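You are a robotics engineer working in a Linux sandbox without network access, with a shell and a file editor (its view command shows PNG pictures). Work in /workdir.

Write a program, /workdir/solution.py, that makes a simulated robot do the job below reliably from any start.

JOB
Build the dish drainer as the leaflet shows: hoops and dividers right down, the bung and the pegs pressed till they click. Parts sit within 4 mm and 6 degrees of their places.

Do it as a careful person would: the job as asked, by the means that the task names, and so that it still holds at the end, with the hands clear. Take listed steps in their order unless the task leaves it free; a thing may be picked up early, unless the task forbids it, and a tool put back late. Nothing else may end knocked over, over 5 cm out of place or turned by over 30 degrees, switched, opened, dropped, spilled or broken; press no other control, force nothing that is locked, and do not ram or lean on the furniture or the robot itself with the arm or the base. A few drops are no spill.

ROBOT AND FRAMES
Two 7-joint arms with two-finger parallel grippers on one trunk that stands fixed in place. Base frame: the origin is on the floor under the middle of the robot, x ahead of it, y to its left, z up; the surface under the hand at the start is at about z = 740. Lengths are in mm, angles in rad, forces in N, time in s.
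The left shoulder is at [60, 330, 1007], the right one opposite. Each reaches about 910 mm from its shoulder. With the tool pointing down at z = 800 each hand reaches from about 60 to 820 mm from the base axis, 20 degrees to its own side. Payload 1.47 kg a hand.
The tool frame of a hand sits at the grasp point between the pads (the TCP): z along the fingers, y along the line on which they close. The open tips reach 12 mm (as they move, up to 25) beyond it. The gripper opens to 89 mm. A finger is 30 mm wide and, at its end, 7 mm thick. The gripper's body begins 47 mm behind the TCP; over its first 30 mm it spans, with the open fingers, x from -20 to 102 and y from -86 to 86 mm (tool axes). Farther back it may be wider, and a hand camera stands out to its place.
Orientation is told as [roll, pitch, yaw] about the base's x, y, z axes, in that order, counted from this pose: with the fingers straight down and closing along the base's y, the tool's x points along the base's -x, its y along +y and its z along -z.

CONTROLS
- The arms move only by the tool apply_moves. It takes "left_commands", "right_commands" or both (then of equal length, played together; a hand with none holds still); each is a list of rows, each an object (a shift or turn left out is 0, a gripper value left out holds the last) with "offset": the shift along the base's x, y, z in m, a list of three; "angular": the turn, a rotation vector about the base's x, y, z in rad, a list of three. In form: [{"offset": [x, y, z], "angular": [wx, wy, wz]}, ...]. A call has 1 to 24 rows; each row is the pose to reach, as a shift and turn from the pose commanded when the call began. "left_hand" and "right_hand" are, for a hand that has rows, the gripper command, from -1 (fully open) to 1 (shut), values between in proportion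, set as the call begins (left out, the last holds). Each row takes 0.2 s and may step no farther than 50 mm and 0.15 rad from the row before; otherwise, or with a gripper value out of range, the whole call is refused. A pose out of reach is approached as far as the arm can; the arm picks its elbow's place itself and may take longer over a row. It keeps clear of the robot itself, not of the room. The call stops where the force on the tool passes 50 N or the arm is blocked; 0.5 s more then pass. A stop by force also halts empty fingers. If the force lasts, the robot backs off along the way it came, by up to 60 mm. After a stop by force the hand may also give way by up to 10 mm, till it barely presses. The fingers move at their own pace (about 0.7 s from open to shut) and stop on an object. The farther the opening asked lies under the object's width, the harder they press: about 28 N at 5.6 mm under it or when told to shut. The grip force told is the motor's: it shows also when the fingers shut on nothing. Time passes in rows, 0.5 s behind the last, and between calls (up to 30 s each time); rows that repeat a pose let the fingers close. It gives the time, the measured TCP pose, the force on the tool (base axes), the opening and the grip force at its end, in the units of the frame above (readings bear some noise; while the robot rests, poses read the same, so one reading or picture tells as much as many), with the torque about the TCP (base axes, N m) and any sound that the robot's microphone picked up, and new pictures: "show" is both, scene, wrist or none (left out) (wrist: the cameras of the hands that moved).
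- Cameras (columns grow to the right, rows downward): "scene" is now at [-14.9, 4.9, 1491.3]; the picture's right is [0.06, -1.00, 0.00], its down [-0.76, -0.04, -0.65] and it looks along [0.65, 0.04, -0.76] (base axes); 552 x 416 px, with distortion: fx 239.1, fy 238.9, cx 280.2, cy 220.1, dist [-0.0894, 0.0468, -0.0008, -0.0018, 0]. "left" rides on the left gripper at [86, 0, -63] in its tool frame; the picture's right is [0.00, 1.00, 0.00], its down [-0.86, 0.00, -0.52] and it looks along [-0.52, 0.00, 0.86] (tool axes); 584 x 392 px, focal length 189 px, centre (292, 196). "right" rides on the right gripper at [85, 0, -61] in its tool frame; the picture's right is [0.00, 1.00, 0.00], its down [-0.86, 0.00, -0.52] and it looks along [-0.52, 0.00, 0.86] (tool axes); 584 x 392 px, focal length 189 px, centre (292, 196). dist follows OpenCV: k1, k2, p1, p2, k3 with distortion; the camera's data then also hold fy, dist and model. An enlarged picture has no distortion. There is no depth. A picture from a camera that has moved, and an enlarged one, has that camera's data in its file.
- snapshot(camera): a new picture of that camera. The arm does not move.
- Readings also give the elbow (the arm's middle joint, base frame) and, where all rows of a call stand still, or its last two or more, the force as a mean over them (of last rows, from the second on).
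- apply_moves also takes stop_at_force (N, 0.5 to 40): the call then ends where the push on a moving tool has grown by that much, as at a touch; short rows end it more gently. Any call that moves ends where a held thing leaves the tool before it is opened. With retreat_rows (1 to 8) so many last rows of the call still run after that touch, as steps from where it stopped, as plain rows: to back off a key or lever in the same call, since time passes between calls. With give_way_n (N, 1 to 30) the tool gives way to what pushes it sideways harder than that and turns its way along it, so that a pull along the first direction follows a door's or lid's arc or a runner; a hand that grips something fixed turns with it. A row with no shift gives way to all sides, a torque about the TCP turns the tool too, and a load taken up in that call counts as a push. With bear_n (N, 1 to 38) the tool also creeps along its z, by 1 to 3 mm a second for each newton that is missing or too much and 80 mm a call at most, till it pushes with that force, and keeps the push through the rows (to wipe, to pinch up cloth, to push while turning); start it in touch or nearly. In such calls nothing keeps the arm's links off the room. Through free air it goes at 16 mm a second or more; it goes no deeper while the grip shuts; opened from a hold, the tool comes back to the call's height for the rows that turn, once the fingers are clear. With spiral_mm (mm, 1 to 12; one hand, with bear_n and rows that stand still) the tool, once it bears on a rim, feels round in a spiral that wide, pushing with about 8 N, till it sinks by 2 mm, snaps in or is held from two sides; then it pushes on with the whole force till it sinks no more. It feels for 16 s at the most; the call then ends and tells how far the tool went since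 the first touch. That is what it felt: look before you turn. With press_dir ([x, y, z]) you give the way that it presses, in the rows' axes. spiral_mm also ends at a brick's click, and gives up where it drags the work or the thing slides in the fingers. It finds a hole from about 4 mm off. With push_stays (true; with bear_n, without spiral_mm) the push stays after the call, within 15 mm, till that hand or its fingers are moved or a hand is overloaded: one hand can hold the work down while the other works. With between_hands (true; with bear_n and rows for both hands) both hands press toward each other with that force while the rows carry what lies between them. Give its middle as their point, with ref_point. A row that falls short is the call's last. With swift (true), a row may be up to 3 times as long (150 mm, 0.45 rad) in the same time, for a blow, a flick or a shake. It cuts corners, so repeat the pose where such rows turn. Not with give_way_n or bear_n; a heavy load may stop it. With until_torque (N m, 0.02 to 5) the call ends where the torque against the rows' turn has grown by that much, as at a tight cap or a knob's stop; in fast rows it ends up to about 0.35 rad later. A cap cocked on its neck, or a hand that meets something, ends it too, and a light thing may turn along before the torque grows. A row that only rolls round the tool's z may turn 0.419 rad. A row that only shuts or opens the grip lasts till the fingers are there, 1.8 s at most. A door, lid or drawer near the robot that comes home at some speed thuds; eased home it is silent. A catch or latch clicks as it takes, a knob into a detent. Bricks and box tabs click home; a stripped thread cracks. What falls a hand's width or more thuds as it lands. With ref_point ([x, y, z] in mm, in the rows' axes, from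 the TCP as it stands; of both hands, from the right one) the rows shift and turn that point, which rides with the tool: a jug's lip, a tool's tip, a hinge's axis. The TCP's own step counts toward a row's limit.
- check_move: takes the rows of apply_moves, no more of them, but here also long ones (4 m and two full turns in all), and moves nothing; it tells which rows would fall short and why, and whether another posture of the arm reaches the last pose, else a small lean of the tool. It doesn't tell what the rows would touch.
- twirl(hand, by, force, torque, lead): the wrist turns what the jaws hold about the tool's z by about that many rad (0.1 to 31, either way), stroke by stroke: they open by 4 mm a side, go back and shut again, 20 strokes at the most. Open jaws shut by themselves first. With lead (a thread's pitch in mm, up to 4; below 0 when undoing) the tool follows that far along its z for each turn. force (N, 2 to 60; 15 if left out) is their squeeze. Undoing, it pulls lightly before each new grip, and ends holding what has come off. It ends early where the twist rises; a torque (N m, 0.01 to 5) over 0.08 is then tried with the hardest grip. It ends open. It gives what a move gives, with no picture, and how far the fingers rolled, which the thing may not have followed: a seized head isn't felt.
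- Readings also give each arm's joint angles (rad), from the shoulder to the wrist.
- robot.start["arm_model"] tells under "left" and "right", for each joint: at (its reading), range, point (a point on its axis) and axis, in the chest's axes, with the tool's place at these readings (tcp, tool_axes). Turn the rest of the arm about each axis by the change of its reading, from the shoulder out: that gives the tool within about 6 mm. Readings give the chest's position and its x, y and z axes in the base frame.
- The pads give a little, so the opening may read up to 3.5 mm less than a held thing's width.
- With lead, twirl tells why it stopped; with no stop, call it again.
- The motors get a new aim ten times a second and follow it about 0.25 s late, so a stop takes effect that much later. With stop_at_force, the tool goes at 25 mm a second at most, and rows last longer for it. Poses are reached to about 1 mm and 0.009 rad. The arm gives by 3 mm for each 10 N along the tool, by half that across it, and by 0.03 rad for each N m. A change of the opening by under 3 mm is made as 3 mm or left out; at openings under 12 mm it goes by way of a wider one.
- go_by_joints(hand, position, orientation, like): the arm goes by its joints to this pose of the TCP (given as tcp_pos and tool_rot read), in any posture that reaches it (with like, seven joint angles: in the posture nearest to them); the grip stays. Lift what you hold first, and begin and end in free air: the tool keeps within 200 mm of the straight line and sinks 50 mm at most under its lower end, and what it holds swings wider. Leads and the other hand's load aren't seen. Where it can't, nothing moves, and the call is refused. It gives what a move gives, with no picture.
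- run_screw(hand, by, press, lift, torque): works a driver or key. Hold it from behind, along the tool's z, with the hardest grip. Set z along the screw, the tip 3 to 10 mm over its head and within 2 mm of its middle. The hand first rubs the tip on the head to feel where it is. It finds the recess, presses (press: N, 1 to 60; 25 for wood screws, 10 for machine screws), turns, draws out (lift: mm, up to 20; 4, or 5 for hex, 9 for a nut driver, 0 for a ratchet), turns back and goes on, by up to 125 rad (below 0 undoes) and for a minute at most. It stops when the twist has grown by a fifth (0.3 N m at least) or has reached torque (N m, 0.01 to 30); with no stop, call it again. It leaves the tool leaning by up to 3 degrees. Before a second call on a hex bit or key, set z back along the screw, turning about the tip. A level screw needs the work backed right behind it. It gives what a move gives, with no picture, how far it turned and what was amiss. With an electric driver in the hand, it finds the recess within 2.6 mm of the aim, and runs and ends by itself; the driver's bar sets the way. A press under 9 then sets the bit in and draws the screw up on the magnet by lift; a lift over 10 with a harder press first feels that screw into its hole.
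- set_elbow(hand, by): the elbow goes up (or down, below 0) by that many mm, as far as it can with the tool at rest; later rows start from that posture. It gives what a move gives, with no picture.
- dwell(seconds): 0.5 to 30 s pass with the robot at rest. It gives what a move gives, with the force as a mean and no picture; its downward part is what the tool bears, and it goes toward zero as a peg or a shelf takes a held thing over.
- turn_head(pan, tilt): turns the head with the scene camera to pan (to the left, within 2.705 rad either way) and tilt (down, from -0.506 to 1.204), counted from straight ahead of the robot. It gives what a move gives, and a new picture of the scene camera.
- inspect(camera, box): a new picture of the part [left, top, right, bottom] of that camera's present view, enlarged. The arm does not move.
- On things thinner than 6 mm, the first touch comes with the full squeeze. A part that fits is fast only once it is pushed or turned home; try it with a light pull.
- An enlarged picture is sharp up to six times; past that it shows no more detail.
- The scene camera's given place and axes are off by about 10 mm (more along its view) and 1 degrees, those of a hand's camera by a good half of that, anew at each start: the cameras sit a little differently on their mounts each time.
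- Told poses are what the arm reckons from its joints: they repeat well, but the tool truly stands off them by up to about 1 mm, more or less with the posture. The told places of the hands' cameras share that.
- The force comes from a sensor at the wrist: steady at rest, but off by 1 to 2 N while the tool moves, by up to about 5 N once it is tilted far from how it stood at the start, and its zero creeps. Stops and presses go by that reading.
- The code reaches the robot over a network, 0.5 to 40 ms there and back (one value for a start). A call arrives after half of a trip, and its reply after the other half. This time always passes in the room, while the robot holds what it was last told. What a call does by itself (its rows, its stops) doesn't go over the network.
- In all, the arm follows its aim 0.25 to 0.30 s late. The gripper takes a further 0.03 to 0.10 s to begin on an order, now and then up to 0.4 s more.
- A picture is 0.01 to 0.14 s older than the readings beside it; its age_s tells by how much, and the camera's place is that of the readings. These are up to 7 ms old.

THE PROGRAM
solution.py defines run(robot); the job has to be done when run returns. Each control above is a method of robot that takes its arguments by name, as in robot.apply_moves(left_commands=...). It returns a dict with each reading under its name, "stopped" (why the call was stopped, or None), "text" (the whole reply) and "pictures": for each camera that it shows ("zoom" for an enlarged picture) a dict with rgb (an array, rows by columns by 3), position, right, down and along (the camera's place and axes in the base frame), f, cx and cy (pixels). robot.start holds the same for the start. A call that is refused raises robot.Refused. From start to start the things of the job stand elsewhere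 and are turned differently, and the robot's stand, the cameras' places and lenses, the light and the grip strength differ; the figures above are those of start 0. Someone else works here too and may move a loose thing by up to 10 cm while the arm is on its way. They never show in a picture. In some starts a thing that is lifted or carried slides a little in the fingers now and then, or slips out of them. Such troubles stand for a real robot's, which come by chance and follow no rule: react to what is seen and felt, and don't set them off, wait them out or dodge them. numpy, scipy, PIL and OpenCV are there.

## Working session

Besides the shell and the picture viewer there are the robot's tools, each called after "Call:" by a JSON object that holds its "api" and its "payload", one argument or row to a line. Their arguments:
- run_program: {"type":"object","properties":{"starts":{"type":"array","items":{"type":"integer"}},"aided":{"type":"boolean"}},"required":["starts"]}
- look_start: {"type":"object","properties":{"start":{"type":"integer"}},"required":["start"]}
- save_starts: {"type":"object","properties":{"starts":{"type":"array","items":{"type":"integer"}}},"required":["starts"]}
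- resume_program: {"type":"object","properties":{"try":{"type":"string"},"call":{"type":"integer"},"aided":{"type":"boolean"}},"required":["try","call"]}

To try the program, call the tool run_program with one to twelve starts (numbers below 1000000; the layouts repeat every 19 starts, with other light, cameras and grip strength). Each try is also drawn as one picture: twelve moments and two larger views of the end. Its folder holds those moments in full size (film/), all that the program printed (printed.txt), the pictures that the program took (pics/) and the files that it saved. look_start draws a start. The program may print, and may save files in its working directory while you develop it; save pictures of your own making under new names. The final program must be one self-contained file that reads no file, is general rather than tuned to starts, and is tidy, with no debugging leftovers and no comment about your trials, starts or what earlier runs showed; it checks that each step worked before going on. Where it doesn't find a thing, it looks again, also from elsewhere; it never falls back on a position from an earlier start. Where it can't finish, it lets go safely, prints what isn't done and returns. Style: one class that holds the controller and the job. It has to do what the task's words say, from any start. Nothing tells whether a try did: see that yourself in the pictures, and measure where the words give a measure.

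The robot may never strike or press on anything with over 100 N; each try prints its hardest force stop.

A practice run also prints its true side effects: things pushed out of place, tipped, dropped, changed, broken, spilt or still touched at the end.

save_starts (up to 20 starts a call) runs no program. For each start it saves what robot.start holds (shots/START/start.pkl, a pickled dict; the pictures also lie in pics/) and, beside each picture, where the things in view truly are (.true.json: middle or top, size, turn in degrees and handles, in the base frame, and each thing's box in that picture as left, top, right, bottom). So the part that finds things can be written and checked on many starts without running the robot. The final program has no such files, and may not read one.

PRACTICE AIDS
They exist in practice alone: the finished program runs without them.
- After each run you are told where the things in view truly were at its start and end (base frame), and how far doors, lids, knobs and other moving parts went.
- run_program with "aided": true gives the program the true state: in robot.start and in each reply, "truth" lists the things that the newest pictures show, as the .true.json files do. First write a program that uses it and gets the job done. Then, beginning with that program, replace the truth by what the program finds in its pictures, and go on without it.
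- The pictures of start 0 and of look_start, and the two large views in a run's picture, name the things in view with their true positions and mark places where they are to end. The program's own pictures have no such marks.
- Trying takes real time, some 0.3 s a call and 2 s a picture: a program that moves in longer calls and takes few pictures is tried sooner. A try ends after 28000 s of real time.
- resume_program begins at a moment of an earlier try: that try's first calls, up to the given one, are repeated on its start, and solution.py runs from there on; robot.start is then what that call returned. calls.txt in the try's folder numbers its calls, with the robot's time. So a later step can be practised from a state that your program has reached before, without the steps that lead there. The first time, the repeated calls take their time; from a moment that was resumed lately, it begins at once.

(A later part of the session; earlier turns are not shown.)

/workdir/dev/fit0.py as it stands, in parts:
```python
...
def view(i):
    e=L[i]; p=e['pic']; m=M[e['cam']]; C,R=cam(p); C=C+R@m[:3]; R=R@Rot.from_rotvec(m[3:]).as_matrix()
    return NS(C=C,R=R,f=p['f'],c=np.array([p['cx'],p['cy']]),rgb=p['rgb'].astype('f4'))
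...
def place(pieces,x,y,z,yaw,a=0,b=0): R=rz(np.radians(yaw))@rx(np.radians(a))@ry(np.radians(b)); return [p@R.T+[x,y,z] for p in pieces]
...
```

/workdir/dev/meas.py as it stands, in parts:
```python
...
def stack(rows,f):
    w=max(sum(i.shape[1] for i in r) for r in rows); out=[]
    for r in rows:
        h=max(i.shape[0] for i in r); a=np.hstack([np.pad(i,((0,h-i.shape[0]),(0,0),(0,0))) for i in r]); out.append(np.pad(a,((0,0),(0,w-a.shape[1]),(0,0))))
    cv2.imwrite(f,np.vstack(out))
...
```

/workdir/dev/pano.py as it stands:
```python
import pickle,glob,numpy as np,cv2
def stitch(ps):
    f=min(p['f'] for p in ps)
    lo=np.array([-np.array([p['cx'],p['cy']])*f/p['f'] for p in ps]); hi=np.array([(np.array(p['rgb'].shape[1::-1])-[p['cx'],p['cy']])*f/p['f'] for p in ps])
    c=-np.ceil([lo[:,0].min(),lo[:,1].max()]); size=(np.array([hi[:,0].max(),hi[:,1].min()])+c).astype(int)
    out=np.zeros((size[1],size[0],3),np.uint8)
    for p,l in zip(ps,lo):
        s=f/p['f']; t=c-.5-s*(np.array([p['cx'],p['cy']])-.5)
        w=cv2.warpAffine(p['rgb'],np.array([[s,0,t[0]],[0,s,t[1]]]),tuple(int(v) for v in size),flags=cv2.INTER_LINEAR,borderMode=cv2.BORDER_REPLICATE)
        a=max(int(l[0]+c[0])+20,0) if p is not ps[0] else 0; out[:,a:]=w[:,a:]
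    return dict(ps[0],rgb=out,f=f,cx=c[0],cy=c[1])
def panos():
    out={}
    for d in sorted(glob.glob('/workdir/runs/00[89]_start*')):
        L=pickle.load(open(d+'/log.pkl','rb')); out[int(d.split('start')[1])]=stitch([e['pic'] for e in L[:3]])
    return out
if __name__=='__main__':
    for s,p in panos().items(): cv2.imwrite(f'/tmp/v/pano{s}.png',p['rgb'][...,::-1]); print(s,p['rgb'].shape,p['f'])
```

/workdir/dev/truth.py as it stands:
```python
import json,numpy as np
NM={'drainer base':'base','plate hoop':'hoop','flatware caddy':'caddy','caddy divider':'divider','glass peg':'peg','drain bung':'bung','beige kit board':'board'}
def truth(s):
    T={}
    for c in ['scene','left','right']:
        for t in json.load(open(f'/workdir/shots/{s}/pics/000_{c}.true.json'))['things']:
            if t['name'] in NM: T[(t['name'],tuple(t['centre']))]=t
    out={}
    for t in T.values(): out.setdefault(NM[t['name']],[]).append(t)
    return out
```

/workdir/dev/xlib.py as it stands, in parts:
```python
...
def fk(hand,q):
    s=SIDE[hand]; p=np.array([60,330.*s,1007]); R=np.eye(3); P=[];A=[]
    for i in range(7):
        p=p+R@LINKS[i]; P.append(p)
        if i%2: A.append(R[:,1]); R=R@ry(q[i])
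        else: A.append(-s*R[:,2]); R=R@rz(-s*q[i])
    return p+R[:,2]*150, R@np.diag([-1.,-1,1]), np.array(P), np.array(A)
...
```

```bash
mkdir -p /workdir/dev/src; cd /workdir/dev/src; cat > a_geometry.py <<'E'
"""Builds the dish drainer in the leaflet's order: bung, hoops, caddy, dividers, pegs.

Parts are found by fitting their outlines to the pictures. Poses are 4 x 4 matrices in mm. A part's frame
sits in the middle of its foot, z up and x across its flat side; the base's frame sits on its deck.
"""
from itertools import product
from types import SimpleNamespace as Item

import cv2
import numpy as np
from scipy.spatial.transform import Rotation

X, Y, Z = np.eye(3)
SIDE = {"left": 1, "right": -1}
DOWN = np.diag([-1.0, 1.0, -1.0, 1.0])


# ---------------------------------------------------------------- poses

def shift(*offset):
    pose = np.eye(4)
    pose[:3, 3] = np.hstack(offset)
    return pose


def turn(vector):
    pose = np.eye(4)
    pose[:3, :3] = cv2.Rodrigues(np.asarray(vector, float))[0]
    return pose


def turn_between(start, end):
    return Rotation.from_matrix(end[:3, :3] @ start[:3, :3].T).as_rotvec()


def apply(pose, points):
    return points @ pose[:3, :3].T + pose[:3, 3]


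def inverse(pose):
    return np.linalg.inv(pose)


def norm(vectors):
    return np.linalg.norm(vectors, axis=-1)


def unit(vectors):
    return vectors / (norm(vectors)[..., None] + 1e-9)


def dot(a, b):
    return (a * b).sum(-1)


def wrap(angle):
    return (angle + np.pi) % (2 * np.pi) - np.pi


def ramp(value, low, high):
    return np.clip((value - low) / (high - low), 0, 1)


def swing(start, end):
    """The shortest turn, as a vector, that takes one direction to another."""
    axis = np.cross(start, end)
    return unit(axis) * np.arctan2(norm(axis), start @ end)


def tool_pose(position, heading, tilt=0.0):
    """Fingers down and leaning toward the heading by tilt; the camera is on the heading's side."""
    return shift(position) @ turn(Z * (heading + np.pi)) @ DOWN @ turn(Y * tilt)


def among(item, items):
    return any(item is other for other in items)


def without(items, *left_out):
    return [item for item in items if not among(item, left_out)]


# ---------------------------------------------------------------- shapes

def ring(radius, height=0.0):
    angles = np.linspace(0, 2 * np.pi, 24, endpoint=False)
    return np.c_[radius * np.cos(angles), radius * np.sin(angles), np.full(24, height)]


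def lathe(*profile):
    return np.concatenate([ring(radius, height) for radius, height in profile])


def box(x, y, z):
    """Low and high corner; a single number is a half width."""
    return np.array([span if np.ndim(span) else (-span, span) for span in (x, y, z)], float).T


def corners(bounds):
    return np.array(list(product(*bounds.T)))


def skin(boxes, step=7.0):
    """Points on the faces of boxes."""
    points = []
    for low, high in boxes:
        axes = [np.linspace(a, b, int((b - a) / step) + 2) for a, b in zip(low, high)]
        grid = np.stack(np.meshgrid(*axes), -1).reshape(-1, 3)
        points.append(grid[((grid == low) | (grid == high)).any(1)])
    return np.concatenate(points)


def hoop_solids():
    bend = [apply(shift(0, 20, 67.3) @ turn(X * angle), ring(5.9) + 25 * Y) for angle in np.linspace(0, np.pi / 2, 5)]
    half = [ring(5.9, 12) + 45 * Y] + bend
    rings = half + [points * (1, -1, 1) for points in half[::-1]]
    return [np.r_[a, b] for a, b in zip(rings, rings[1:])]


def shape(colour, solids, boxes, marks=(), **more):
    """Convex solids give the outline, marks are dark openings, boxes stand in for the bulk."""
    bulk = np.array(boxes)
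    middle = (bulk[:, 0].min(0) + bulk[:, 1].max(0)) / 2
    return Item(colour=colour, solids=solids, marks=list(marks), boxes=bulk, skin=skin(bulk), middle=middle, **more)


HOOP_PLACES = [(-118 + 34 * k, 42) for k in range(5)]
PEG_PLACES = [(-118 + 64 * k, -70) for k in range(4)]
DRAIN_PLACE = (122, -70)
BASE_HEIGHT = 22.0
BOARD_HEIGHT = 12.0

SHAPES = {
    "base": shape(
        "dark",
        [ring(6.25) + (x, y + side, 0) for x, y in HOOP_PLACES for side in (-45, 45)]
        + [lathe((4.15, 0), (4.15, 12)) + (x, y, 0) for x, y in PEG_PLACES] + [ring(9.15) + (*DRAIN_PLACE, 0)],
        [box(150, 110, (-BASE_HEIGHT, 0)), box((67, 133), (-16, 100), (0, 13))]),
    "bung": shape(
        "dark", [lathe((8, 0), (9, 1.5), (9, 10)), lathe((15, 10), (15, 14)), lathe((8, 14), (8, 28), (6, 30))],
        [box(14, 14, (0, 14)), box(8, 8, (14, 30))], round=True, height=30),
    "hoop": shape(
        "teal", hoop_solids(),
        [box(6, (-51, -39), (0, 78)), box(6, (39, 51), (0, 78)), box(6, 46, (78, 98))], round=False, height=98),
    "caddy": shape(
        "dark", [corners(box(27.2, 52.1, (0, 80)))], [box(27.2, 52.1, (0, 80))],
        marks=[corners(box(24.7, 49.6, (80, 80)))], round=False, height=80),
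    "divider": shape(
        "orange", [np.r_[corners(box(2, 23.5, (0, 76))), corners(box(2, 13, (76, 96)))]],
        [box(2, 23.5, (0, 84)), box(2, 18, (84, 96))], round=False, height=96),
    "peg": shape(
        "yellow", [lathe((9.7, 0), (9.7, 11.3), (7.4, 20.8)), lathe((7.4, 20.8), (7.4, 97.5), (4, 103))],
        [box(9.5, 9.5, (0, 18)), box(7.4, 7.4, (18, 103))], round=True, height=103),
    "rack": shape(None, [], [box(22, (-58, -32), (0, 24)), box(22, (32, 58), (0, 24))]),
    "holder": shape(None, [], [box(7, 29, (0, 16))]),
    "leaflet": shape(None, [], [box((0, 4), 230, (0, 290))]),
}


def thing(kind, pose):
    return Item(kind=kind, shape=SHAPES[kind], pose=pose)


def middle_of(part):
    return apply(part.pose, part.shape.middle)


def bulk_of(things):
    return np.concatenate([apply(each.pose, each.shape.skin) for each in things])


# ---------------------------------------------------------------- arm and gripper

def shoulder(hand):
    return np.array([60.0, 330.0 * SIDE[hand], 1007.0])


def joint_angles(hand, poses):
    """Elbow-up joint angles for tool poses, and which of the poses lie comfortably within reach."""
    poses = np.reshape(poses, (-1, 4, 4))
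    tool_x, tool_z = poses[:, :3, 0], poses[:, :3, 2]
    flange = poses[:, :3, 3] - 247 * tool_z - shoulder(hand)
    upper, fore = np.hypot(52.5, 293), np.hypot(77.5, 342.5)
    crank = -unit(flange - dot(flange, tool_z)[:, None] * tool_z)
    for _ in range(20):
        wrist = flange + 76 * crank
        out = unit(wrist * (1, 1, 0))
        bend = np.arccos(np.clip((dot(wrist, wrist) - upper ** 2 - fore ** 2) / (2 * upper * fore), -1, 1))
        lean = np.arctan2(dot(wrist, out), wrist[:, 2]) - np.arctan2(fore * np.sin(bend), upper + fore * np.cos(bend))
        q2, q4 = lean - 0.1773, bend + 0.3998
        forearm = out * np.sin(q2 + q4)[:, None] + Z * np.cos(q2 + q4)[:, None]
        change = -unit(forearm - dot(forearm, tool_z)[:, None] * tool_z) - crank
        crank = unit(crank + 0.7 * change)
    across = np.cross(Z, out)
    q1 = np.arctan2(out[:, 1], out[:, 0])
    q5 = np.arctan2(dot(tool_z, across), dot(tool_z, np.cross(across, forearm)))
    q6 = np.arccos(np.clip(dot(forearm, tool_z), -1, 1))
    q7 = np.arctan2(-dot(tool_x, np.cross(tool_z, crank)), -dot(tool_x, crank))
    side = -SIDE[hand]
    angles = np.c_[side * q1, q2, 0 * q1, q4, side * q5, q6, side * q7]
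    easy = (norm(change) < 0.01) & (q4 > 0.72) & (q4 < 2.95) & (abs(q5) < 2.0) & (q6 > 0.25) & (abs(q7) < 2.85)
    return angles, easy


def finger_reach(gap):
    """How far the fingertips stand out beyond the tool point."""
    return np.sqrt(55 ** 2 - (gap / 2 - 9) ** 2) - 30.5


def gripper_boxes(gap):
    """The four boxes of the fingers, then those of the linkage, the body and the camera."""
    tip, half = finger_reach(gap), gap / 2
    sided = [(15, (half, half + 6.5), (tip - 17, tip)), (15, (half, half + 11.5), (tip - 38, tip - 17)),
             (17, (half, half + 20), (tip - 50, tip - 38)), (18, (0, max(half + 38, 50)), (-62, tip - 50))]
    boxes = [box(x, sorted(side * np.array(y)), z) for x, y, z in sided for side in (-1, 1)]
    return np.array(boxes + [box(28, 52, (-75, -47)), box(40, 52, (-250, -75)), box((-62, -38), 22, (-150, -65)),
                             box((70, 110), 20, (-90, -47)), box((28, 90), 10, (-105, -75))])


def clearance(pose, boxes, points):
    """The least distance from boxes at a pose to any of the points."""
    local = apply(inverse(pose), points)
    local = local[((local > boxes[:, 0].min(0) - 40) & (local < boxes[:, 1].max(0) + 40)).all(1)][:, None]
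    outside = np.maximum(np.maximum(boxes[:, 0] - local, local - boxes[:, 1]), 0)
    return norm(outside).min(initial=40.0)


def lowest(pose, boxes):
    up = pose[2, :3]
    return pose[2, 3] + np.minimum(boxes[:, 0] * up, boxes[:, 1] * up).sum(1).min()


def glide(hand, start, end):
    """Poses one row apart on a straight line, eased at both ends, turning the way the wrist can."""
    def split(pose):
        lean = swing(-Z, pose[:3, 2])
        camera = turn(-lean)[:3, :3] @ pose[:3, 0]
        out = pose[:3, 3] - 247 * pose[:3, 2] - shoulder(hand)
        bearing = np.arctan2(out[1], out[0])
        return np.r_[pose[:3, 3], lean, bearing + wrap(np.arctan2(camera[1], camera[0]) - bearing)]

    a, b = split(start), split(end)
    change = b - a
    rows = int(max(norm(change[:3]) / 42, (norm(change[3:6]) + abs(change[6])) / 0.125)) + 1
    speed = np.convolve(np.ones(rows), np.ones(3 if rows > 1 else 1))
    states = a + np.outer(np.cumsum(speed) / speed.sum(), change)
    return [shift(state[:3]) @ turn(state[3:6]) @ tool_pose(0 * Z, state[6]) for state in states]


E
cat > b_vision.py <<'E'
# ---------------------------------------------------------------- pictures

def project(view, points):
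    local = apply(inverse(view.pose), points)
    return view.f * local[..., :2] / np.maximum(local[..., 2:], 1.0) + view.centre


def onto_level(view, pixels, height):
    """Where the rays through pixels meet a level plane."""
    rays = np.c_[(pixels - view.centre) / view.f, np.ones(len(pixels))] @ view.pose[:3, :3].T
    return view.pose[:3, 3] + rays * ((height - view.pose[2, 3]) / np.minimum(rays[:, 2:], -1e-3))


def sample(image, pixels):
    pixels = (pixels - 0.5).astype(np.float32)
    return cv2.remap(image, pixels[..., 0], pixels[..., 1], cv2.INTER_LINEAR, borderMode=cv2.BORDER_REPLICATE)


def in_picture(view, pixels):
    return ((pixels > 3) & (pixels < np.array(view.image.shape[1::-1]) - 3)).all(-1)


def stitch(pictures):
    """Joins enlarged pictures of one camera, given from left to right, into one."""
    f = min(picture["f"] for picture in pictures)
    centres = np.array([(picture["cx"], picture["cy"]) for picture in pictures])
    scales = np.array([[f / picture["f"]] for picture in pictures])
    lows = -centres * scales
    highs = lows + scales * [picture["rgb"].shape[1::-1] for picture in pictures]
    centre = -np.array([lows[0, 0], lows[:, 1].max()])
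    size = int(highs[-1, 0] + centre[0]), int(highs[:, 1].min() + centre[1])
    rgb = np.zeros((size[1], size[0], 3), np.uint8)
    for picture, low, (scale,) in zip(pictures, lows + centre, scales):
        placing = np.c_[scale * np.eye(2), low + (scale - 1) / 2]
        left = max(int(low[0]), 0)
        rgb[:, left:] = cv2.warpAffine(picture["rgb"], placing, size, borderMode=cv2.BORDER_REPLICATE)[:, left:]
    return dict(pictures[0], rgb=rgb, f=f, cx=centre[0], cy=centre[1])


def white_of(rgb):
    """The colour of the bright surfaces in a picture."""
    pixels = cv2.blur(rgb, (3, 3))[::3, ::3].reshape(-1, 3).astype(float)
    brightness = pixels.mean(1)
    low, high = np.percentile(brightness, (85, 97))
    return np.median(pixels[(brightness >= low) & (brightness <= high)], 0)


def likeness(colour, rgb):
    """From 0 to 1, how much white-balanced pixels look like a part of that colour."""
    red, green, blue = np.moveaxis(np.log(rgb + 0.02), -1, 0)
    if colour == "teal":
        return ramp(np.minimum(green, blue) - red, 0.2, 0.55)
    if colour == "orange":
        return ramp(red - green, 0.4, 0.62)
    if colour == "yellow":
        return ramp(green - blue, 0.5, 0.9) * ramp(green - red, -0.6, -0.45)
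    return ramp(-rgb.mean(-1), -0.62, -0.42) * ramp(-abs(red - blue + 0.08), -0.42, -0.28)


def outline(view, solids, spacing):
    """Points on the common outline of convex solids, and the outward normals there in the picture."""
    points, normals, sides = [], [], []
    for solid in solids:
        pixels = project(view, solid)
        order = cv2.convexHull(pixels.astype(np.float32), returnPoints=False)[:, 0]
        following = np.roll(order, -1)
        edges = pixels[following] - pixels[order]
        outward = unit(edges[:, ::-1] * (1, -1))
        lengths = np.r_[0, np.cumsum(norm(edges))]
        along = np.linspace(0, lengths[-1], int(lengths[-1] / spacing) + 4, endpoint=False) + 1e-6
        edge = np.clip(np.searchsorted(lengths, along + lengths[-1] / len(along) / 2) - 1, 0, len(order) - 1)
        share = (along + lengths[-1] / len(along) / 2 - lengths[edge]) / (np.diff(lengths)[edge] + 1e-9)
        points.append(solid[order[edge]] + share[:, None] * (solid[following[edge]] - solid[order[edge]]))
        normals.append(outward[edge])
        sides.append(np.c_[outward, -dot(outward, pixels[order])])
    points, normals = np.concatenate(points), np.concatenate(normals)
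    beyond = np.c_[project(view, points) + 0.3 * normals, np.ones(len(points))] @ np.concatenate(sides).T
    firsts = np.cumsum([0] + [len(each) for each in sides[:-1]])
    bare = (np.maximum.reduceat(beyond, firsts, axis=1) > 0).all(1)
    return points[bare], normals[bare]


def hidden(view, points, colour, others):
    """Which points are covered by other things, or lie in front of one of their own colour."""
    covered = np.zeros(len(points), bool)
    for other in others + view.robot:
        into = inverse(other.pose)
        eye = apply(into, view.pose[:3, 3])
        rays = (apply(into, points) - eye)[:, None] + 1e-9
        margin = 0.0 if other.kind == "base" else 0.8
        low = (other.shape.boxes[:, 0] - margin - eye) / rays
        high = (other.shape.boxes[:, 1] + margin - eye) / rays
        enter, leave = np.minimum(low, high).max(-1), np.maximum(low, high).min(-1)
        alike = other.shape.colour == colour and other.kind != "base"
        covered |= ((enter < leave) & (enter > 0) & (enter < (np.inf if alike else 0.998))).any(1)
    return covered


def sight(view, part, others, reach):
    """Looks for the part's edges within reach (mm) of where its pose puts them."""
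    colour = part.shape.colour
    pixels_per_mm = view.f / norm(middle_of(part) - view.pose[:3, 3])
    layers = [part.shape.solids]
    if part.shape.marks and apply(inverse(part.pose), view.pose[:3, 3])[2] > part.shape.height + 10:
        layers.append(part.shape.marks)
    traced = [outline(view, [apply(part.pose, solid) for solid in layer], max(2.5, 2.0 * pixels_per_mm))
              for layer in layers]
    points, normals = (np.concatenate(each) for each in zip(*traced))
    pixels = project(view, points)
    shown = in_picture(view, pixels) & ~hidden(view, points, colour, without(others, part))
    seen = Item(view=view, part=part, total=len(points), shown=int(shown.sum()),
                local=np.zeros((0, 3)), normals=np.zeros((0, 2)), edges=np.zeros((0, 2)))
    if not seen.shown:
        return seen
    points, normals, pixels = points[shown], normals[shown], pixels[shown]
    span = max(1.5, reach * pixels_per_mm)
    steps = np.arange(-int(2 * span) - 7, int(2 * span) + 8) / 2
    strips = sample(view.image, pixels[:, None] + normals[:, None] * steps[:, None])
    inner, outer = strips[:, :-6], strips[:, 6:]
    if colour == "dark":
        contrast = np.log((outer.mean(-1) + 0.1) / (inner.mean(-1) + 0.1)) / 0.6 * (inner.mean(-1) < 0.75)
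    else:
        contrast = likeness(colour, inner) - likeness(colour, outer)
    slope = norm(strips[:, 4:-2] - strips[:, 2:-4]) ** 2
    steps = steps[3:-3]
    merit = (contrast > 0.3) * np.minimum(contrast, 1) * slope ** 0.25 * np.exp(-(steps / span) ** 2)
    best = merit[:, 4:-4].argmax(1) + 4
    rows = np.arange(len(best))
    around = best[:, None] + np.arange(-3, 4)
    weights = slope[rows[:, None], around] + 1e-9
    offsets = dot(weights, steps[around]) / weights.sum(1)
    found = merit[rows, best] > 0
    seen.local = apply(inverse(part.pose), points[found])
    seen.normals, seen.edges = normals[found], (pixels + normals * offsets[:, None])[found]
    return seen


def misfit(seen):
    """Per edge: its distance from the outline (mm), that distance's noise and gradient, and the outline point."""
    points = apply(seen.part.pose, seen.local)
    local = apply(inverse(seen.view.pose), points)
    mm_per_pixel = local[:, 2] / seen.view.f
    error = dot(project(seen.view, points) - seen.edges, seen.normals) * mm_per_pixel
    gradient = np.c_[seen.normals, -dot(seen.normals, local[:, :2]) / local[:, 2]] @ seen.view.pose[:3, :3].T
    return error, np.hypot(0.15, 0.3 * mm_per_pixel), gradient, points


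def agreeing(seen):
    """How many edges lie on the outline."""
    error, noise = misfit(seen)[:2]
    return int((abs(error) < 0.3 + 2.5 * noise).sum())


def freedom(members, frame, sigma):
    """Lets things or views move together in a frame (None: each in its own), held back by sigma (mm, rad)."""
    return Item(members=members, frame=frame, sigma=np.array(sigma, float), moved=np.zeros(6))


def adjust(sightings, freedoms, slack):
    """Moves what is free so that the outlines meet the edges; errors beyond slack (mm) count less."""
    hold = np.concatenate([each.sigma for each in freedoms]) ** -2.0
    for _ in range(3):
        matrix = np.diag(hold)
        pull = -hold * np.concatenate([each.moved for each in freedoms])
        for seen in sightings:
            error, noise, gradient, points = misfit(seen)
            levers = np.zeros((len(error), len(freedoms), 6))
            for (k, free), (member, sign) in product(enumerate(freedoms), ((seen.part, 1), (seen.view, -1))):
                if among(member, free.members):
                    frame = member.pose if free.frame is None else free.frame
                    along = gradient @ frame[:3, :3]
                    levers[:, k] = sign * np.c_[along, np.cross(apply(inverse(frame), points), along)]
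            levers = levers.reshape(len(error), len(hold))
            weight = 1 / (4 * noise ** 2) / (1 + (error / (slack + noise)) ** 2)
            matrix += levers.T @ (levers * weight[:, None])
            pull -= levers.T @ (error * weight)
        for free, step in zip(freedoms, np.linalg.solve(matrix, pull).reshape(-1, 6)):
            free.moved += step
            motion = shift(step[:3]) @ turn(step[3:])
            for member in free.members:
                frame = member.pose if free.frame is None else free.frame
                member.pose = frame @ motion @ inverse(frame) @ member.pose


def fit(views, parts, freedoms, others, reach=8.0):
    """Fits the parts to the views, from coarse to fine, and returns the last sightings."""
    while True:
        sightings = [sight(view, part, parts + without(others, *parts), reach) for view in views for part in parts]
        adjust(sightings, freedoms, reach / 5)
        if reach < 1.0:
            return sightings
        reach *= 0.62


def support(sightings, part, view=None):
    """The share of the part's uncovered outline that the pictures bear out; less if little of it shows."""
    own = [seen for seen in sightings if seen.part is part and (view is None or seen.view is view)]
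    return max(agreeing(seen) / max(seen.shown, 0.25 * seen.total, 1) for seen in own)


def colour_map(view, colour, known):
    """The likeness of each pixel; one half where a known thing of that colour or the robot stands."""
    result = likeness(colour, view.image).astype(np.float32)
    for other in [each for each in known if each.shape.colour == colour] + view.robot:
        for solid in other.shape.solids or [corners(bounds) for bounds in other.shape.boxes]:
            points = apply(other.pose, solid)
            if apply(inverse(view.pose), points)[:, 2].min() > 10:
                hull = cv2.convexHull(project(view, points).astype(np.int32))
                cv2.fillConvexPoly(result, hull, 0.5)
                cv2.polylines(result, [hull], True, 0.5, 3)
    return result


def search(view, maps, group, attitudes, centre, span, step=2.0):
    """Slides the outline of a group of things, in each attitude, over a level square round centre.

    The group's poses count from its middle. Returns the best score and pose for each attitude.
    """
    traces = []
    for attitude in attitudes:
        marks = []
        for each in group:
            pose = shift(centre) @ attitude @ each.pose
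            points, normals = outline(view, [apply(pose, solid) for solid in each.shape.solids], 2 * step * view.f
                                      / norm(centre - view.pose[:3, 3]))
            scale = view.f / norm(points - view.pose[:3, 3])[:, None]
            pair = [onto_level(view, project(view, points) + mm * scale * normals, centre[2]) for mm in (-2.0, 3.5)]
            marks.append([np.rint((side - centre)[:, :2] / step).astype(int) for side in pair])
        traces.append(marks)
    slide = int(span / step)
    extent = min(max(abs(side).max() for marks in traces for pair in marks for side in pair), 250)
    line = np.arange(-extent - slide, extent + slide + 1) * step
    pixels = project(view, centre + line[:, None, None] * X + line[None, :, None] * Y)
    windows = {}
    for colour, image in maps.items():
        patch = np.where(in_picture(view, pixels), sample(image, pixels), 0.5).astype(np.float32)
        patch = cv2.GaussianBlur(patch, (0, 0), 0.7)
        windows[colour] = np.lib.stride_tricks.sliding_window_view(patch, (2 * slide + 1,) * 2)
    results = []
    for attitude, marks in zip(attitudes, traces):
        scores = 0
        for each, pair in zip(group, marks):
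            inside, outside = (windows[each.shape.colour][tuple(np.clip(side + extent, 0, 2 * extent).T)].sum(0)
                               for side in pair)
            scores = scores + (inside - outside) / sum(len(pair[0]) for pair in marks)
        peaks = (scores == cv2.dilate(scores, np.ones((11, 11)))) & (scores > max(0.15, 0.5 * scores.max()))
        results += [(scores[i, j], shift(centre + np.array([i - slide, j - slide, 0]) * step) @ attitude)
                    for i, j in np.argwhere(peaks)]
    return sorted(results, key=lambda result: -result[0])


E
```

```text
(no output)
```

```bash
cd /workdir/dev/src; python3 - <<'E'
import re
s=open('b_vision.py').read()
a=s.index('def colour_map'); b=s.index('    for other in [each for each in known')
s=s[:a]+'''def colour_map(view, kind, known):
    """How much each pixel looks like that kind of thing; one half where a look-alike or the robot is known to be."""
    colour = SHAPES[kind].colour
    if kind == "base":
        grey = view.image.mean(-1) + 0.1
        size = int(30 * view.f / (view.pose[2, 3] - TABLE_LEVEL)) | 1
        result = ramp(cv2.morphologyEx(grey, cv2.MORPH_CLOSE, np.ones((size, size))) / grey, 1.15, 1.5)
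    else:
        result = likeness(colour, view.image)
    result = np.ascontiguousarray(result, np.float32)
'''+s[b:]
s=s.replace('''    for colour, image in maps.items():''','''    for kind, image in maps.items():''').replace('windows[colour] =','windows[kind] =').replace('windows[each.shape.colour]','windows[each.kind]').replace('0.25 * seen.total','0.15 * seen.total')
open('b_vision.py','w').write(s)
s=open('a_geometry.py').read()
s=s.replace('''SIDE = {"left": 1, "right": -1}
''','''SIDE = {"left": 1, "right": -1}
TABLE_LEVEL = 740.0
''')
s=s.replace('''[box(150, 110, (-BASE_HEIGHT, 0)), box((67, 133), (-16, 100), (0, 13))]),''','''[box(150, 110, (-BASE_HEIGHT, 0)), box((67, 133), (-16, 100), (0, 13))]
        + [box(x, 110, (0, 7)) for x in ((-150, -146), (146, 150))]
        + [box(150, y, (0, 7)) for y in ((-110, -106), (106, 110))]),''')
open('a_geometry.py','w').write(s)
E
cat > c_job.py <<'E'
# ---------------------------------------------------------------- the job

def handling(width, hold, depth, floor, lift, entry, hover, clicks=False):
    """How a part is handled, in mm.

    width: between the pads. hold: height of the point that they pinch; depth: its place along the fingers;
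    floor: the height that they must stay above. lift: the rise that frees the part from its stand.
    entry, hover: heights over its seat at which it is just clear, and from which the seat can be seen.
    """
    return Item(width=width, hold=hold, depth=depth, floor=floor, lift=lift, entry=entry, hover=hover, clicks=clicks)


HANDLING = {
    "bung": handling(16, 24, 12, 15.5, 36, 13, 32, clicks=True),
    "hoop": handling(11.8, 92.3, 12, 60, 40, 19, 36),
    "caddy": handling(54.4, 66, 10, 40, 45, 16, 26),
    "divider": handling(4, 88, 16, 79, 36, 79, 88),
    "peg": handling(14.8, 88, 6, 50, 52, 15, 40, clicks=True),
}
TILTS = np.radians([0, 8, 15, -15, 22, 30, -30, 37, 44, -44])
CAMERA_MOUNT = shift(86, 0, -63) @ turn(-Y * 0.544) @ turn(Z * np.pi / 2)
WORK_MIDDLE = np.array([630.0, 40.0, 770.0])
STILL = {"offset": [0.0, 0.0, 0.0]}


def seats():
    """The places to fill, in the leaflet's order; those of the dividers count from the caddy."""
    places = [("bung", shift(DRAIN_PLACE, -10))] + [("hoop", shift(place, -16)) for place in HOOP_PLACES]
    places += [("caddy", shift(100, 42, 0))] + [("divider", shift(0, y, 4) @ turn(Z * np.pi / 2)) for y in (-17, 17)]
    places += [("peg", shift(place, 0)) for place in PEG_PLACES]
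    return [Item(kind=kind, local=local, part=None) for kind, local in places]


def grasp_pose(kind, tilt):
    """The tool in the part's frame, closing across the part and leaning about the closing line."""
    way = HANDLING[kind]
    room = (way.hold - way.floor - 15 * abs(np.sin(tilt))) / np.cos(tilt)
    return tool_pose(Z * way.hold, np.pi / 2, tilt) @ shift(-Z * max(way.depth, finger_reach(way.width) - room))


def like_turns(kind):
    """Turns about its own axis that leave a part as it is."""
    count = 24 if SHAPES[kind].round else 2
    return [turn(Z * 2 * np.pi * k / count) for k in range(count)]


def nearest_seating(seat, part):
    """The seat's pose, turned about its axis as near to the part's own turn as its shape allows."""
    local = inverse(seat) @ part.pose
    angle = np.arctan2(local[1, 0] - local[0, 1], local[0, 0] + local[1, 1])
    return seat @ turn(Z * (angle if part.shape.round else np.pi * np.round(angle / np.pi)))


def within_reach(hand, pose):
    """The pose, drawn in toward the shoulder as far as the arm needs."""
    inward = unit((shoulder(hand) - pose[:3, 3]) * (1, 1, 0))
    options = [shift(inward * distance) @ pose for distance in range(0, 300, 6)]
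    return options[int(np.argmax(joint_angles(hand, options)[1]))]


def parking_pose(hand):
    return tool_pose((220, 400 * SIDE[hand], 1110), 0.0)


class DrainerJob:
    """Moves the arms, keeps track of the kit and builds the drainer. A step that fails raises RuntimeError."""

    def __init__(self, robot):
        self.robot = robot
        self.reading = robot.start
        self.cameras = dict(robot.start["pictures"])
        self.mounts = {"left": CAMERA_MOUNT, "right": CAMERA_MOUNT, "scene": np.eye(4)}
        self.tints = {}
        self.base = None
        self.seats = seats()
        self.loose = []
        self.fixtures = []
        self.held = None

    # ------------------------------------------------------------ state

    def tool(self, hand):
        pose = shift(self.reading[f"{hand}_tcp_pos"])
        pose[:3, :3] = Rotation.from_euler("xyz", self.reading[f"{hand}_tool_rot"]).as_matrix()
        return pose @ DOWN

    def gap(self, hand):
        return self.reading[f"{hand}_finger_gap"]

    def force(self, hand):
        return np.array(self.reading[f"{hand}_wrist_force"])

    def fitted(self, *kinds):
        return [seat.part for seat in self.seats if seat.part and (seat.kind in kinds or not kinds)]

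    def open_seats(self, kind):
        return [seat for seat in self.seats if seat.kind == kind and not seat.part]

    def seat_pose(self, seat):
        carrier = self.fitted("caddy")[0] if seat.kind == "divider" else self.base
        return carrier.pose @ seat.local

    def things(self):
        return [self.base] + self.fitted() + self.loose + self.fixtures

    def board_level(self):
        return self.base.pose[2, 3] - BASE_HEIGHT

    # ------------------------------------------------------------ motion

    def command(self, hand, rows, **options):
        self.reading = self.robot.apply_moves(**{f"{hand}_commands": rows}, **options)
        if self.held and self.held.hand == hand:
            self.held.part.pose = self.tool(hand) @ self.held.in_hand
        return self.reading["stopped"]

    def follow(self, hand, poses, **options):
        """Sends the tool through poses, counted from where it truly is. Returns why it stopped, if it did."""
        for first in range(0, len(poses), 24):
            start = self.tool(hand)
            rows = [{"offset": ((pose[:3, 3] - start[:3, 3]) / 1000).tolist(),
                     "angular": turn_between(start, pose).tolist()} for pose in poses[first:first + 24]]
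            stopped = self.command(hand, rows, **options)
            if stopped:
                return stopped
        return None

    def move(self, hand, pose):
        """A short straight move through free air."""
        stopped = self.follow(hand, glide(hand, self.tool(hand), pose))
        if stopped:
            raise RuntimeError(f"the {hand} hand was stopped: {stopped}")

    def feel(self, hand, pose, force):
        """A slow straight move that ends at a touch. Returns the way left."""
        start = self.tool(hand)
        rows = int(norm(pose[:3, 3] - start[:3, 3]) / 5) + 1
        change, swivel = pose[:3, 3] - start[:3, 3], turn_between(start, pose)
        rows = min(rows, 24)
        self.follow(hand, [shift(start[:3, 3] + change * share) @ turn(swivel * share) @ shift(-start[:3, 3]) @ start
                           for share in np.arange(1, rows + 1) / rows], stop_at_force=force)
        return norm(pose[:3, 3] - self.tool(hand)[:3, 3])

    def fingers(self, hand, gap):
        if abs(self.gap(hand) - gap) > 2:
            self.command(hand, [STILL], **{f"{hand}_hand": float(np.clip(1 - 2 * gap / 89, -1, 1))})

    def route(self, hand, end):
        """Rows that rise as far as needed, cross over and come down at the end pose."""
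        start, points = self.tool(hand), bulk_of(self.things()) if self.base else np.zeros((0, 3))
        bodies = [(np.eye(4), gripper_boxes(self.gap(hand)))]
        if self.held and self.held.hand == hand:
            bodies.append((self.held.in_hand, self.held.part.shape.boxes))

        def room(poses):
            return min(min(clearance(pose @ local, boxes, points), lowest(pose @ local, boxes) - TABLE_LEVEL - 12)
                       for pose in poses for local, boxes in bodies)

        near_ends = min(4.0, room([start, end]) - 1)
        for level in min(start[2, 3], end[2, 3]) + np.arange(0, 300, 15):
            high = [pose if pose[2, 3] > level - 1 else within_reach(hand, shift(Z * (level - pose[2, 3])) @ pose)
                    for pose in (start, end)]
            across = glide(hand, *high)
            up = [] if high[0] is start else glide(hand, start, high[0]) + high[:1]
            down = [] if high[1] is end else high[1:] + glide(hand, high[1], end)
            if room(high + across) >= 18 and room([start] + up + down) >= near_ends:
                return up + across + down
        raise RuntimeError(f"the {hand} hand has no free way")

    def travel(self, hand, end):
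        stopped = self.follow(hand, self.route(hand, end))
        if stopped:
            raise RuntimeError(f"the {hand} hand was stopped: {stopped}")

    def unfold(self, hand):
        """Brings an arm to its parking place in the elbow-up posture that the plans count on."""
        pose = parking_pose(hand)
        self.reading = self.robot.go_by_joints(
            hand=hand, position=pose[:3, 3].tolist(), like=joint_angles(hand, pose)[0][0].tolist(),
            orientation=Rotation.from_matrix((pose @ DOWN)[:3, :3]).as_euler("xyz").tolist())

    def park(self, *hands):
        for hand in hands:
            if norm(self.tool(hand)[:3, 3] - parking_pose(hand)[:3, 3]) > 10:
                self.travel(hand, parking_pose(hand))
                if abs(self.reading[f"{hand}_joint angles"][2]) > 0.3:
                    self.unfold(hand)

    # ------------------------------------------------------------ looking

    def camera_pose(self, camera, picture):
        if camera in SIDE:
            return self.tool(camera) @ self.mounts[camera]
        pose = shift(picture["position"])
        pose[:3, :3] = Rotation.from_matrix(np.c_[picture["right"], picture["down"], picture["along"]]).as_matrix()
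        return pose @ self.mounts[camera]

    def view_of(self, camera, picture):
        white = white_of(picture["rgb"])
        tint = self.tints.setdefault(camera, white / white.mean())
        robot = []
        for hand in SIDE:
            tool, elbow = self.tool(hand), np.array(self.reading[f"{hand}_elbow"])
            forearm = apply(tool, -247 * Z) - elbow
            for pose, colour, boxes in ((tool, "dark", gripper_boxes(self.gap(hand))),
                                        (shift(elbow) @ turn(swing(Z, forearm)), None,
                                         box(50, 50, (0, norm(forearm)))[None])):
                robot.append(Item(kind="robot", pose=pose, shape=Item(colour=colour, solids=[], boxes=boxes)))
        return Item(camera=camera, pose=self.camera_pose(camera, picture), f=picture["f"], robot=robot,
                    centre=np.array([picture["cx"], picture["cy"]]),
                    image=(picture["rgb"] / (tint * white.mean())).astype(np.float32))

    def pixels_of(self, camera, points):
        """Where points lie in a camera's whole picture, and that picture's size."""
        whole = self.cameras[camera]
        frame = Item(pose=self.camera_pose(camera, whole), f=whole["f"], centre=np.array([whole["cx"], whole["cy"]]))
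        return project(frame, points), np.array(whole["rgb"].shape[1::-1])

    def enlarge(self, camera, middle, half, size):
        half = np.minimum(half, size / 2)
        middle = np.clip(middle, half, size - half)
        bounds = np.rint(np.r_[middle - half, middle + half]).astype(int).tolist()
        return self.robot.inspect(camera=camera, box=bounds)["pictures"]["zoom"]

    def look(self, camera, points, margin=15.0):
        """An enlarged view that just holds the points, with a margin (mm)."""
        pixels, size = self.pixels_of(camera, (points[:, None] + margin * np.r_[np.eye(3), -np.eye(3)]).reshape(-1, 3))
        low, high = np.clip(pixels.min(0), 0, size), np.clip(pixels.max(0), 0, size)
        half = size * max(((high - low) / size).max(), 1 / 6) / 2
        return self.view_of(camera, self.enlarge(camera, (low + high) / 2, half, size))

    def overview(self):
        """The whole work area, joined from three enlarged pictures of the scene camera."""
        middle, size = self.pixels_of("scene", WORK_MIDDLE)
        half = self.cameras["scene"]["f"] * 0.26 * size / size[1]
        tiles = [self.enlarge("scene", middle + (k * 1.2 * half[0], 0), half, size) for k in (-1, 0, 1)]
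        return self.view_of("scene", stitch(tiles))

    # ------------------------------------------------------------ the base

    def base_points(self):
        return apply(self.base.pose, corners(box(130, 95, (0, 12))))

    def base_freedom(self, play):
        return freedom([self.base] + self.fitted(), self.base.pose, (play, play, 0.2, 0.001, 0.001, play / 120))

    def base_marks(self):
        """What sits tight on the base and so tells its place."""
        return [self.base] + self.fitted("bung", "peg")

    def search_base(self, view, centres, span, turns):
        """Sets the base, with all that is on it, where the view shows it best."""
        riders = [self.base] + self.fitted()
        group = [thing(each.kind, inverse(self.base.pose) @ each.pose) for each in riders]
        maps = {each.kind: colour_map(view, each.kind, []) for each in group}
        attitude = shift(-self.base.pose[:3, 3]) @ self.base.pose
        attitudes = [turn(Z * angle) @ attitude for angle in turns]
        found = [result for centre in centres for result in search(view, maps, group, attitudes, centre, span, 3.0)[:1]]
        if not found:
            return False
        pose = max(found, key=lambda result: result[0])[1]
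        for rider, each in zip(riders, group):
            rider.pose = pose @ each.pose
        return True

    def base_in_place(self, view, reach=5.0):
        """Corrects the base's pose by a little; false, and no change, if the view doesn't bear it out."""
        riders = [self.base] + self.fitted()
        poses = [each.pose for each in riders]
        sightings = fit([view], self.base_marks(), [self.base_freedom(3.0)], riders, reach)
        if sum(map(agreeing, sightings)) > 0.55 * max(sum(seen.shown for seen in sightings), 40):
            return True
        for rider, pose in zip(riders, poses):
            rider.pose = pose
        return False

    def find_base(self, view):
        if self.base is None:
            self.base = thing("base", shift(WORK_MIDDLE[:2], TABLE_LEVEL + BOARD_HEIGHT + BASE_HEIGHT))
        elif self.base_in_place(view):
            return
        last = self.base.pose[:3, 3].copy()
        if self.fitted():
            centres = [last + (x, y, 0) for x, y in product((-60, 60), repeat=2)]
            found = self.search_base(view, centres, 66, np.radians(np.arange(-45, 46, 3)))
        else:
            found = self.search_base(view, [last], 260, np.radians(np.arange(0, 360, 3)))
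        if not (found and self.base_in_place(view, 8.0)):
            raise RuntimeError("the base is not to be seen")

    def calibrate(self):
        """Finds how the cameras truly sit, from views of the base's holes and studs."""
        sightings, freedoms = [], []
        for camera in ("left", "right", "scene"):
            views = []
            for view in self.calibration_views(camera):
                reckoned = self.base.pose
                self.search_base(view, [reckoned[:3, 3]], 48, np.radians([-4, -2, 0, 2, 4]))
                loosely = freedom([self.base], self.base.pose, (10, 10, 10, 0.01, 0.01, 0.05))
                seen = fit([view], [self.base], [loosely], [])[0]
                self.base.pose = reckoned
                if support([seen], self.base) > 0.6:
                    sightings.append(seen)
                    views.append(view)
            if len(views) < (3 if camera in SIDE else 1):
                raise RuntimeError(f"the {camera} camera doesn't see the base well")
            sigma = (6, 6, 6, 0.012, 0.012, 0.012) if camera in SIDE else (10, 10, 15, 0.02, 0.02, 0.02)
            freedoms.append(freedom(views, None, sigma))
        told = [free.members[0].pose for free in freedoms]
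        all_free = freedoms + [freedom([self.base], self.base.pose, (30, 30, 3, 0.001, 0.001, 0.05))]
        for slack in (30.0, 3.0, 1.0):
            adjust(sightings, all_free, slack)
        sightings = fit([seen.view for seen in sightings], [self.base], all_free, [], 1.5)
        if min(np.median(abs(misfit(seen)[0])) if len(seen.edges) else np.inf for seen in sightings) > 0.9:
            raise RuntimeError("the views of the base don't agree")
        for free, pose in zip(freedoms, told):
            view = free.members[0]
            self.mounts[view.camera] = self.mounts[view.camera] @ inverse(pose) @ view.pose

    def calibration_views(self, camera):
        if camera not in SIDE:
            return [self.look(camera, self.base_points(), 25.0)]
        views = []
        out = unit((self.base.pose[:3, 3] - shoulder(camera)) * (1, 1, 0))
        for heading, tilt in ((-1.7, 0), (0, 0), (1.7, 0), (0, 0.5)):
            pose = tool_pose(self.base.pose[:3, 3] - 40 * out + 145 * Z, np.arctan2(out[1], out[0]) + heading, tilt)
            self.travel(camera, within_reach(camera, pose))
            views.append(self.look(camera, self.base_points(), 10.0))
        self.park(camera)
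        return views

    # ------------------------------------------------------------ the loose parts

    def resting_freedom(self, part):
        """A part in its stand may lean a little; any other may lie on an edge or on something."""
        stands = part.kind in ("hoop", "divider", "peg") and part.pose[2, 2] > 0.9
        if stands:
            lean = 0.04 if part.kind == "hoop" else 0.015
            return freedom([part], part.pose, (8, 8, 0.4, 0.008, lean, 0.1))
        return freedom([part], shift(middle_of(part)), (8, 8, 3, 0.05, 0.05, 0.2))

    def find_parts(self, view, kind):
        """Adds parts of a kind that the view shows to the loose ones, as many as are missing."""
        wanted = len(self.open_seats(kind)) - sum(part.kind == kind for part in self.loose)
        wanted -= bool(self.held and self.held.part.kind == kind)
        if wanted <= 0:
            return
        form = SHAPES[kind]
        maps = {kind: colour_map(view, kind, self.things())}
        level = self.board_level() + form.middle[2]
        solid = cv2.erode(maps[kind], np.ones((2, 2))) > 0.75
        spots = onto_level(view, np.argwhere(solid)[::3, ::-1] + 0.5, level)
        offsets = spots - self.base.pose[:3, 3]
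        spots = spots[(abs(offsets[:, 0]) < 290) & (abs(offsets[:, 1]) < 570)]
        size = 0.08 * norm(WORK_MIDDLE - view.pose[:3, 3]) if view.camera == "scene" else 40.0
        cells, counts = np.unique(np.floor(spots[:, :2] / size), axis=0, return_counts=True)
        cells = cells[np.argsort(-counts)[:min(24, (counts > 8).sum())]]
        attitudes = [np.eye(4)] if form.round else [turn(Z * angle) for angle in np.radians(np.arange(0, 180, 7.5))]
        group = [thing(kind, shift(-form.middle))]
        results = [result for cell in cells
                   for result in search(view, maps, group, attitudes, np.r_[(cell + 0.5) * size, level], size / 2 + 25)]
        tried = []
        for _, pose in sorted(results, key=lambda result: -result[0]):
            if not wanted or len(tried) > 14:
                break
            near = tried + [middle_of(part) for part in self.things() if part.kind == kind]
            if any(norm(pose[:3, 3] - spot) < 14 for spot in near):
                continue
            tried.append(pose[:3, 3])
            part = thing(kind, pose @ group[0].pose)
            sightings = fit([view], [part], [self.resting_freedom(part)], self.things())
            print("  cand", kind, round(_, 2), middle_of(part).round(1), round(support(sightings, part), 2))  # DEV
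            if support(sightings, part) > 0.45:
                self.loose.append(part)
                wanted -= 1

    def survey(self):
        """Finds the base and the loose parts anew, with the arms out of the way."""
        self.park(*SIDE)
        view = self.overview()
        self.find_base(view)
        self.loose = []
        for kind in ("peg", "divider", "hoop", "caddy", "bung"):
            self.find_parts(view, kind)
        if not self.fixtures:
            self.note_fixtures()

    def note_fixtures(self):
        """The stands under the hoops and dividers, and the leaflet behind the kit."""
        hoops = [part for part in self.loose if part.kind == "hoop"]
        if len(hoops) < 5:
            raise RuntimeError("not all hoops are to be seen")
        feet = np.array([part.pose[:3, 3] for part in hoops])
        along = unit(feet[feet[:, 1].argmax()] - feet[feet[:, 1].argmin()])
        kit = shift(feet.mean(0)) @ turn(Z * np.arctan2(-along[0], along[1]))
        self.fixtures.append(thing("leaflet", kit @ shift(115, -290, -BOARD_HEIGHT) @ turn(Y * 0.37)))
        for part in self.loose:
            if part.kind in ("hoop", "divider"):
                upright = shift(part.pose[:3, 3]) @ turn(Z * np.arctan2(part.pose[1, 0], part.pose[0, 0]))
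                self.fixtures.append(thing("rack" if part.kind == "hoop" else "holder", upright))

    # ------------------------------------------------------------ planning

    def end_costs(self, hand, poses, rise, gap, points, floor):
        """The cost of coming down on each of the tool poses from rise above; infinite where it can't be done."""
        low, low_easy = joint_angles(hand, poses)
        high, high_easy = joint_angles(hand, [shift(Z * rise) @ pose for pose in poses])
        costs = 30 * np.maximum(0, 1.1 - np.minimum(low[:, 3], high[:, 3])) + 4 * np.maximum(0, abs(low[:, 6]) - 2)
        costs[~(low_easy & high_easy)] = np.inf
        boxes = gripper_boxes(gap)
        points = points[norm(points[:, :2] - poses[0][:2, 3]) < 330]
        for k in np.flatnonzero(np.isfinite(costs)):
            room = min(clearance(shift(Z * rise * share) @ poses[k], boxes, points) for share in (0, 0.4, 1))
            costs[k] += 60 / room if room > 2 and lowest(poses[k], boxes) > floor else np.inf
        return costs

    def plan(self, part, target):
        """The easiest hand and grasp to take a part and set it at the target pose; None if there is none."""
        way, turns = HANDLING[part.kind], like_turns(part.kind)
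        points = bulk_of(without(self.things(), part))
        floor = lowest(part.pose, part.shape.boxes) + 1.5
        best = None
        for tilt, hand in product(TILTS, SIDE):
            cost = 40 * abs(tilt) + 0.004 * norm(part.pose[:3, 3] - shoulder(hand))
            if best and cost > best.cost:
                continue
            grasps = [each @ grasp_pose(part.kind, tilt) for each in turns]
            picks, sets = ([pose @ grasp for grasp in grasps] for pose in (part.pose, target))
            taking = self.end_costs(hand, picks, way.lift, way.width + 20, points, floor)
            if np.isinf(taking).all():
                continue
            setting = self.end_costs(hand, sets, way.hover, way.width + 11, points, target[2, 3])
            wrist = [joint_angles(hand, poses)[0][:, 6] for poses in (picks, sets)]
            costs = cost + taking[:, None] + setting + abs(wrist[0][:, None] - wrist[1])
            i, j = np.unravel_index(costs.argmin(), costs.shape)
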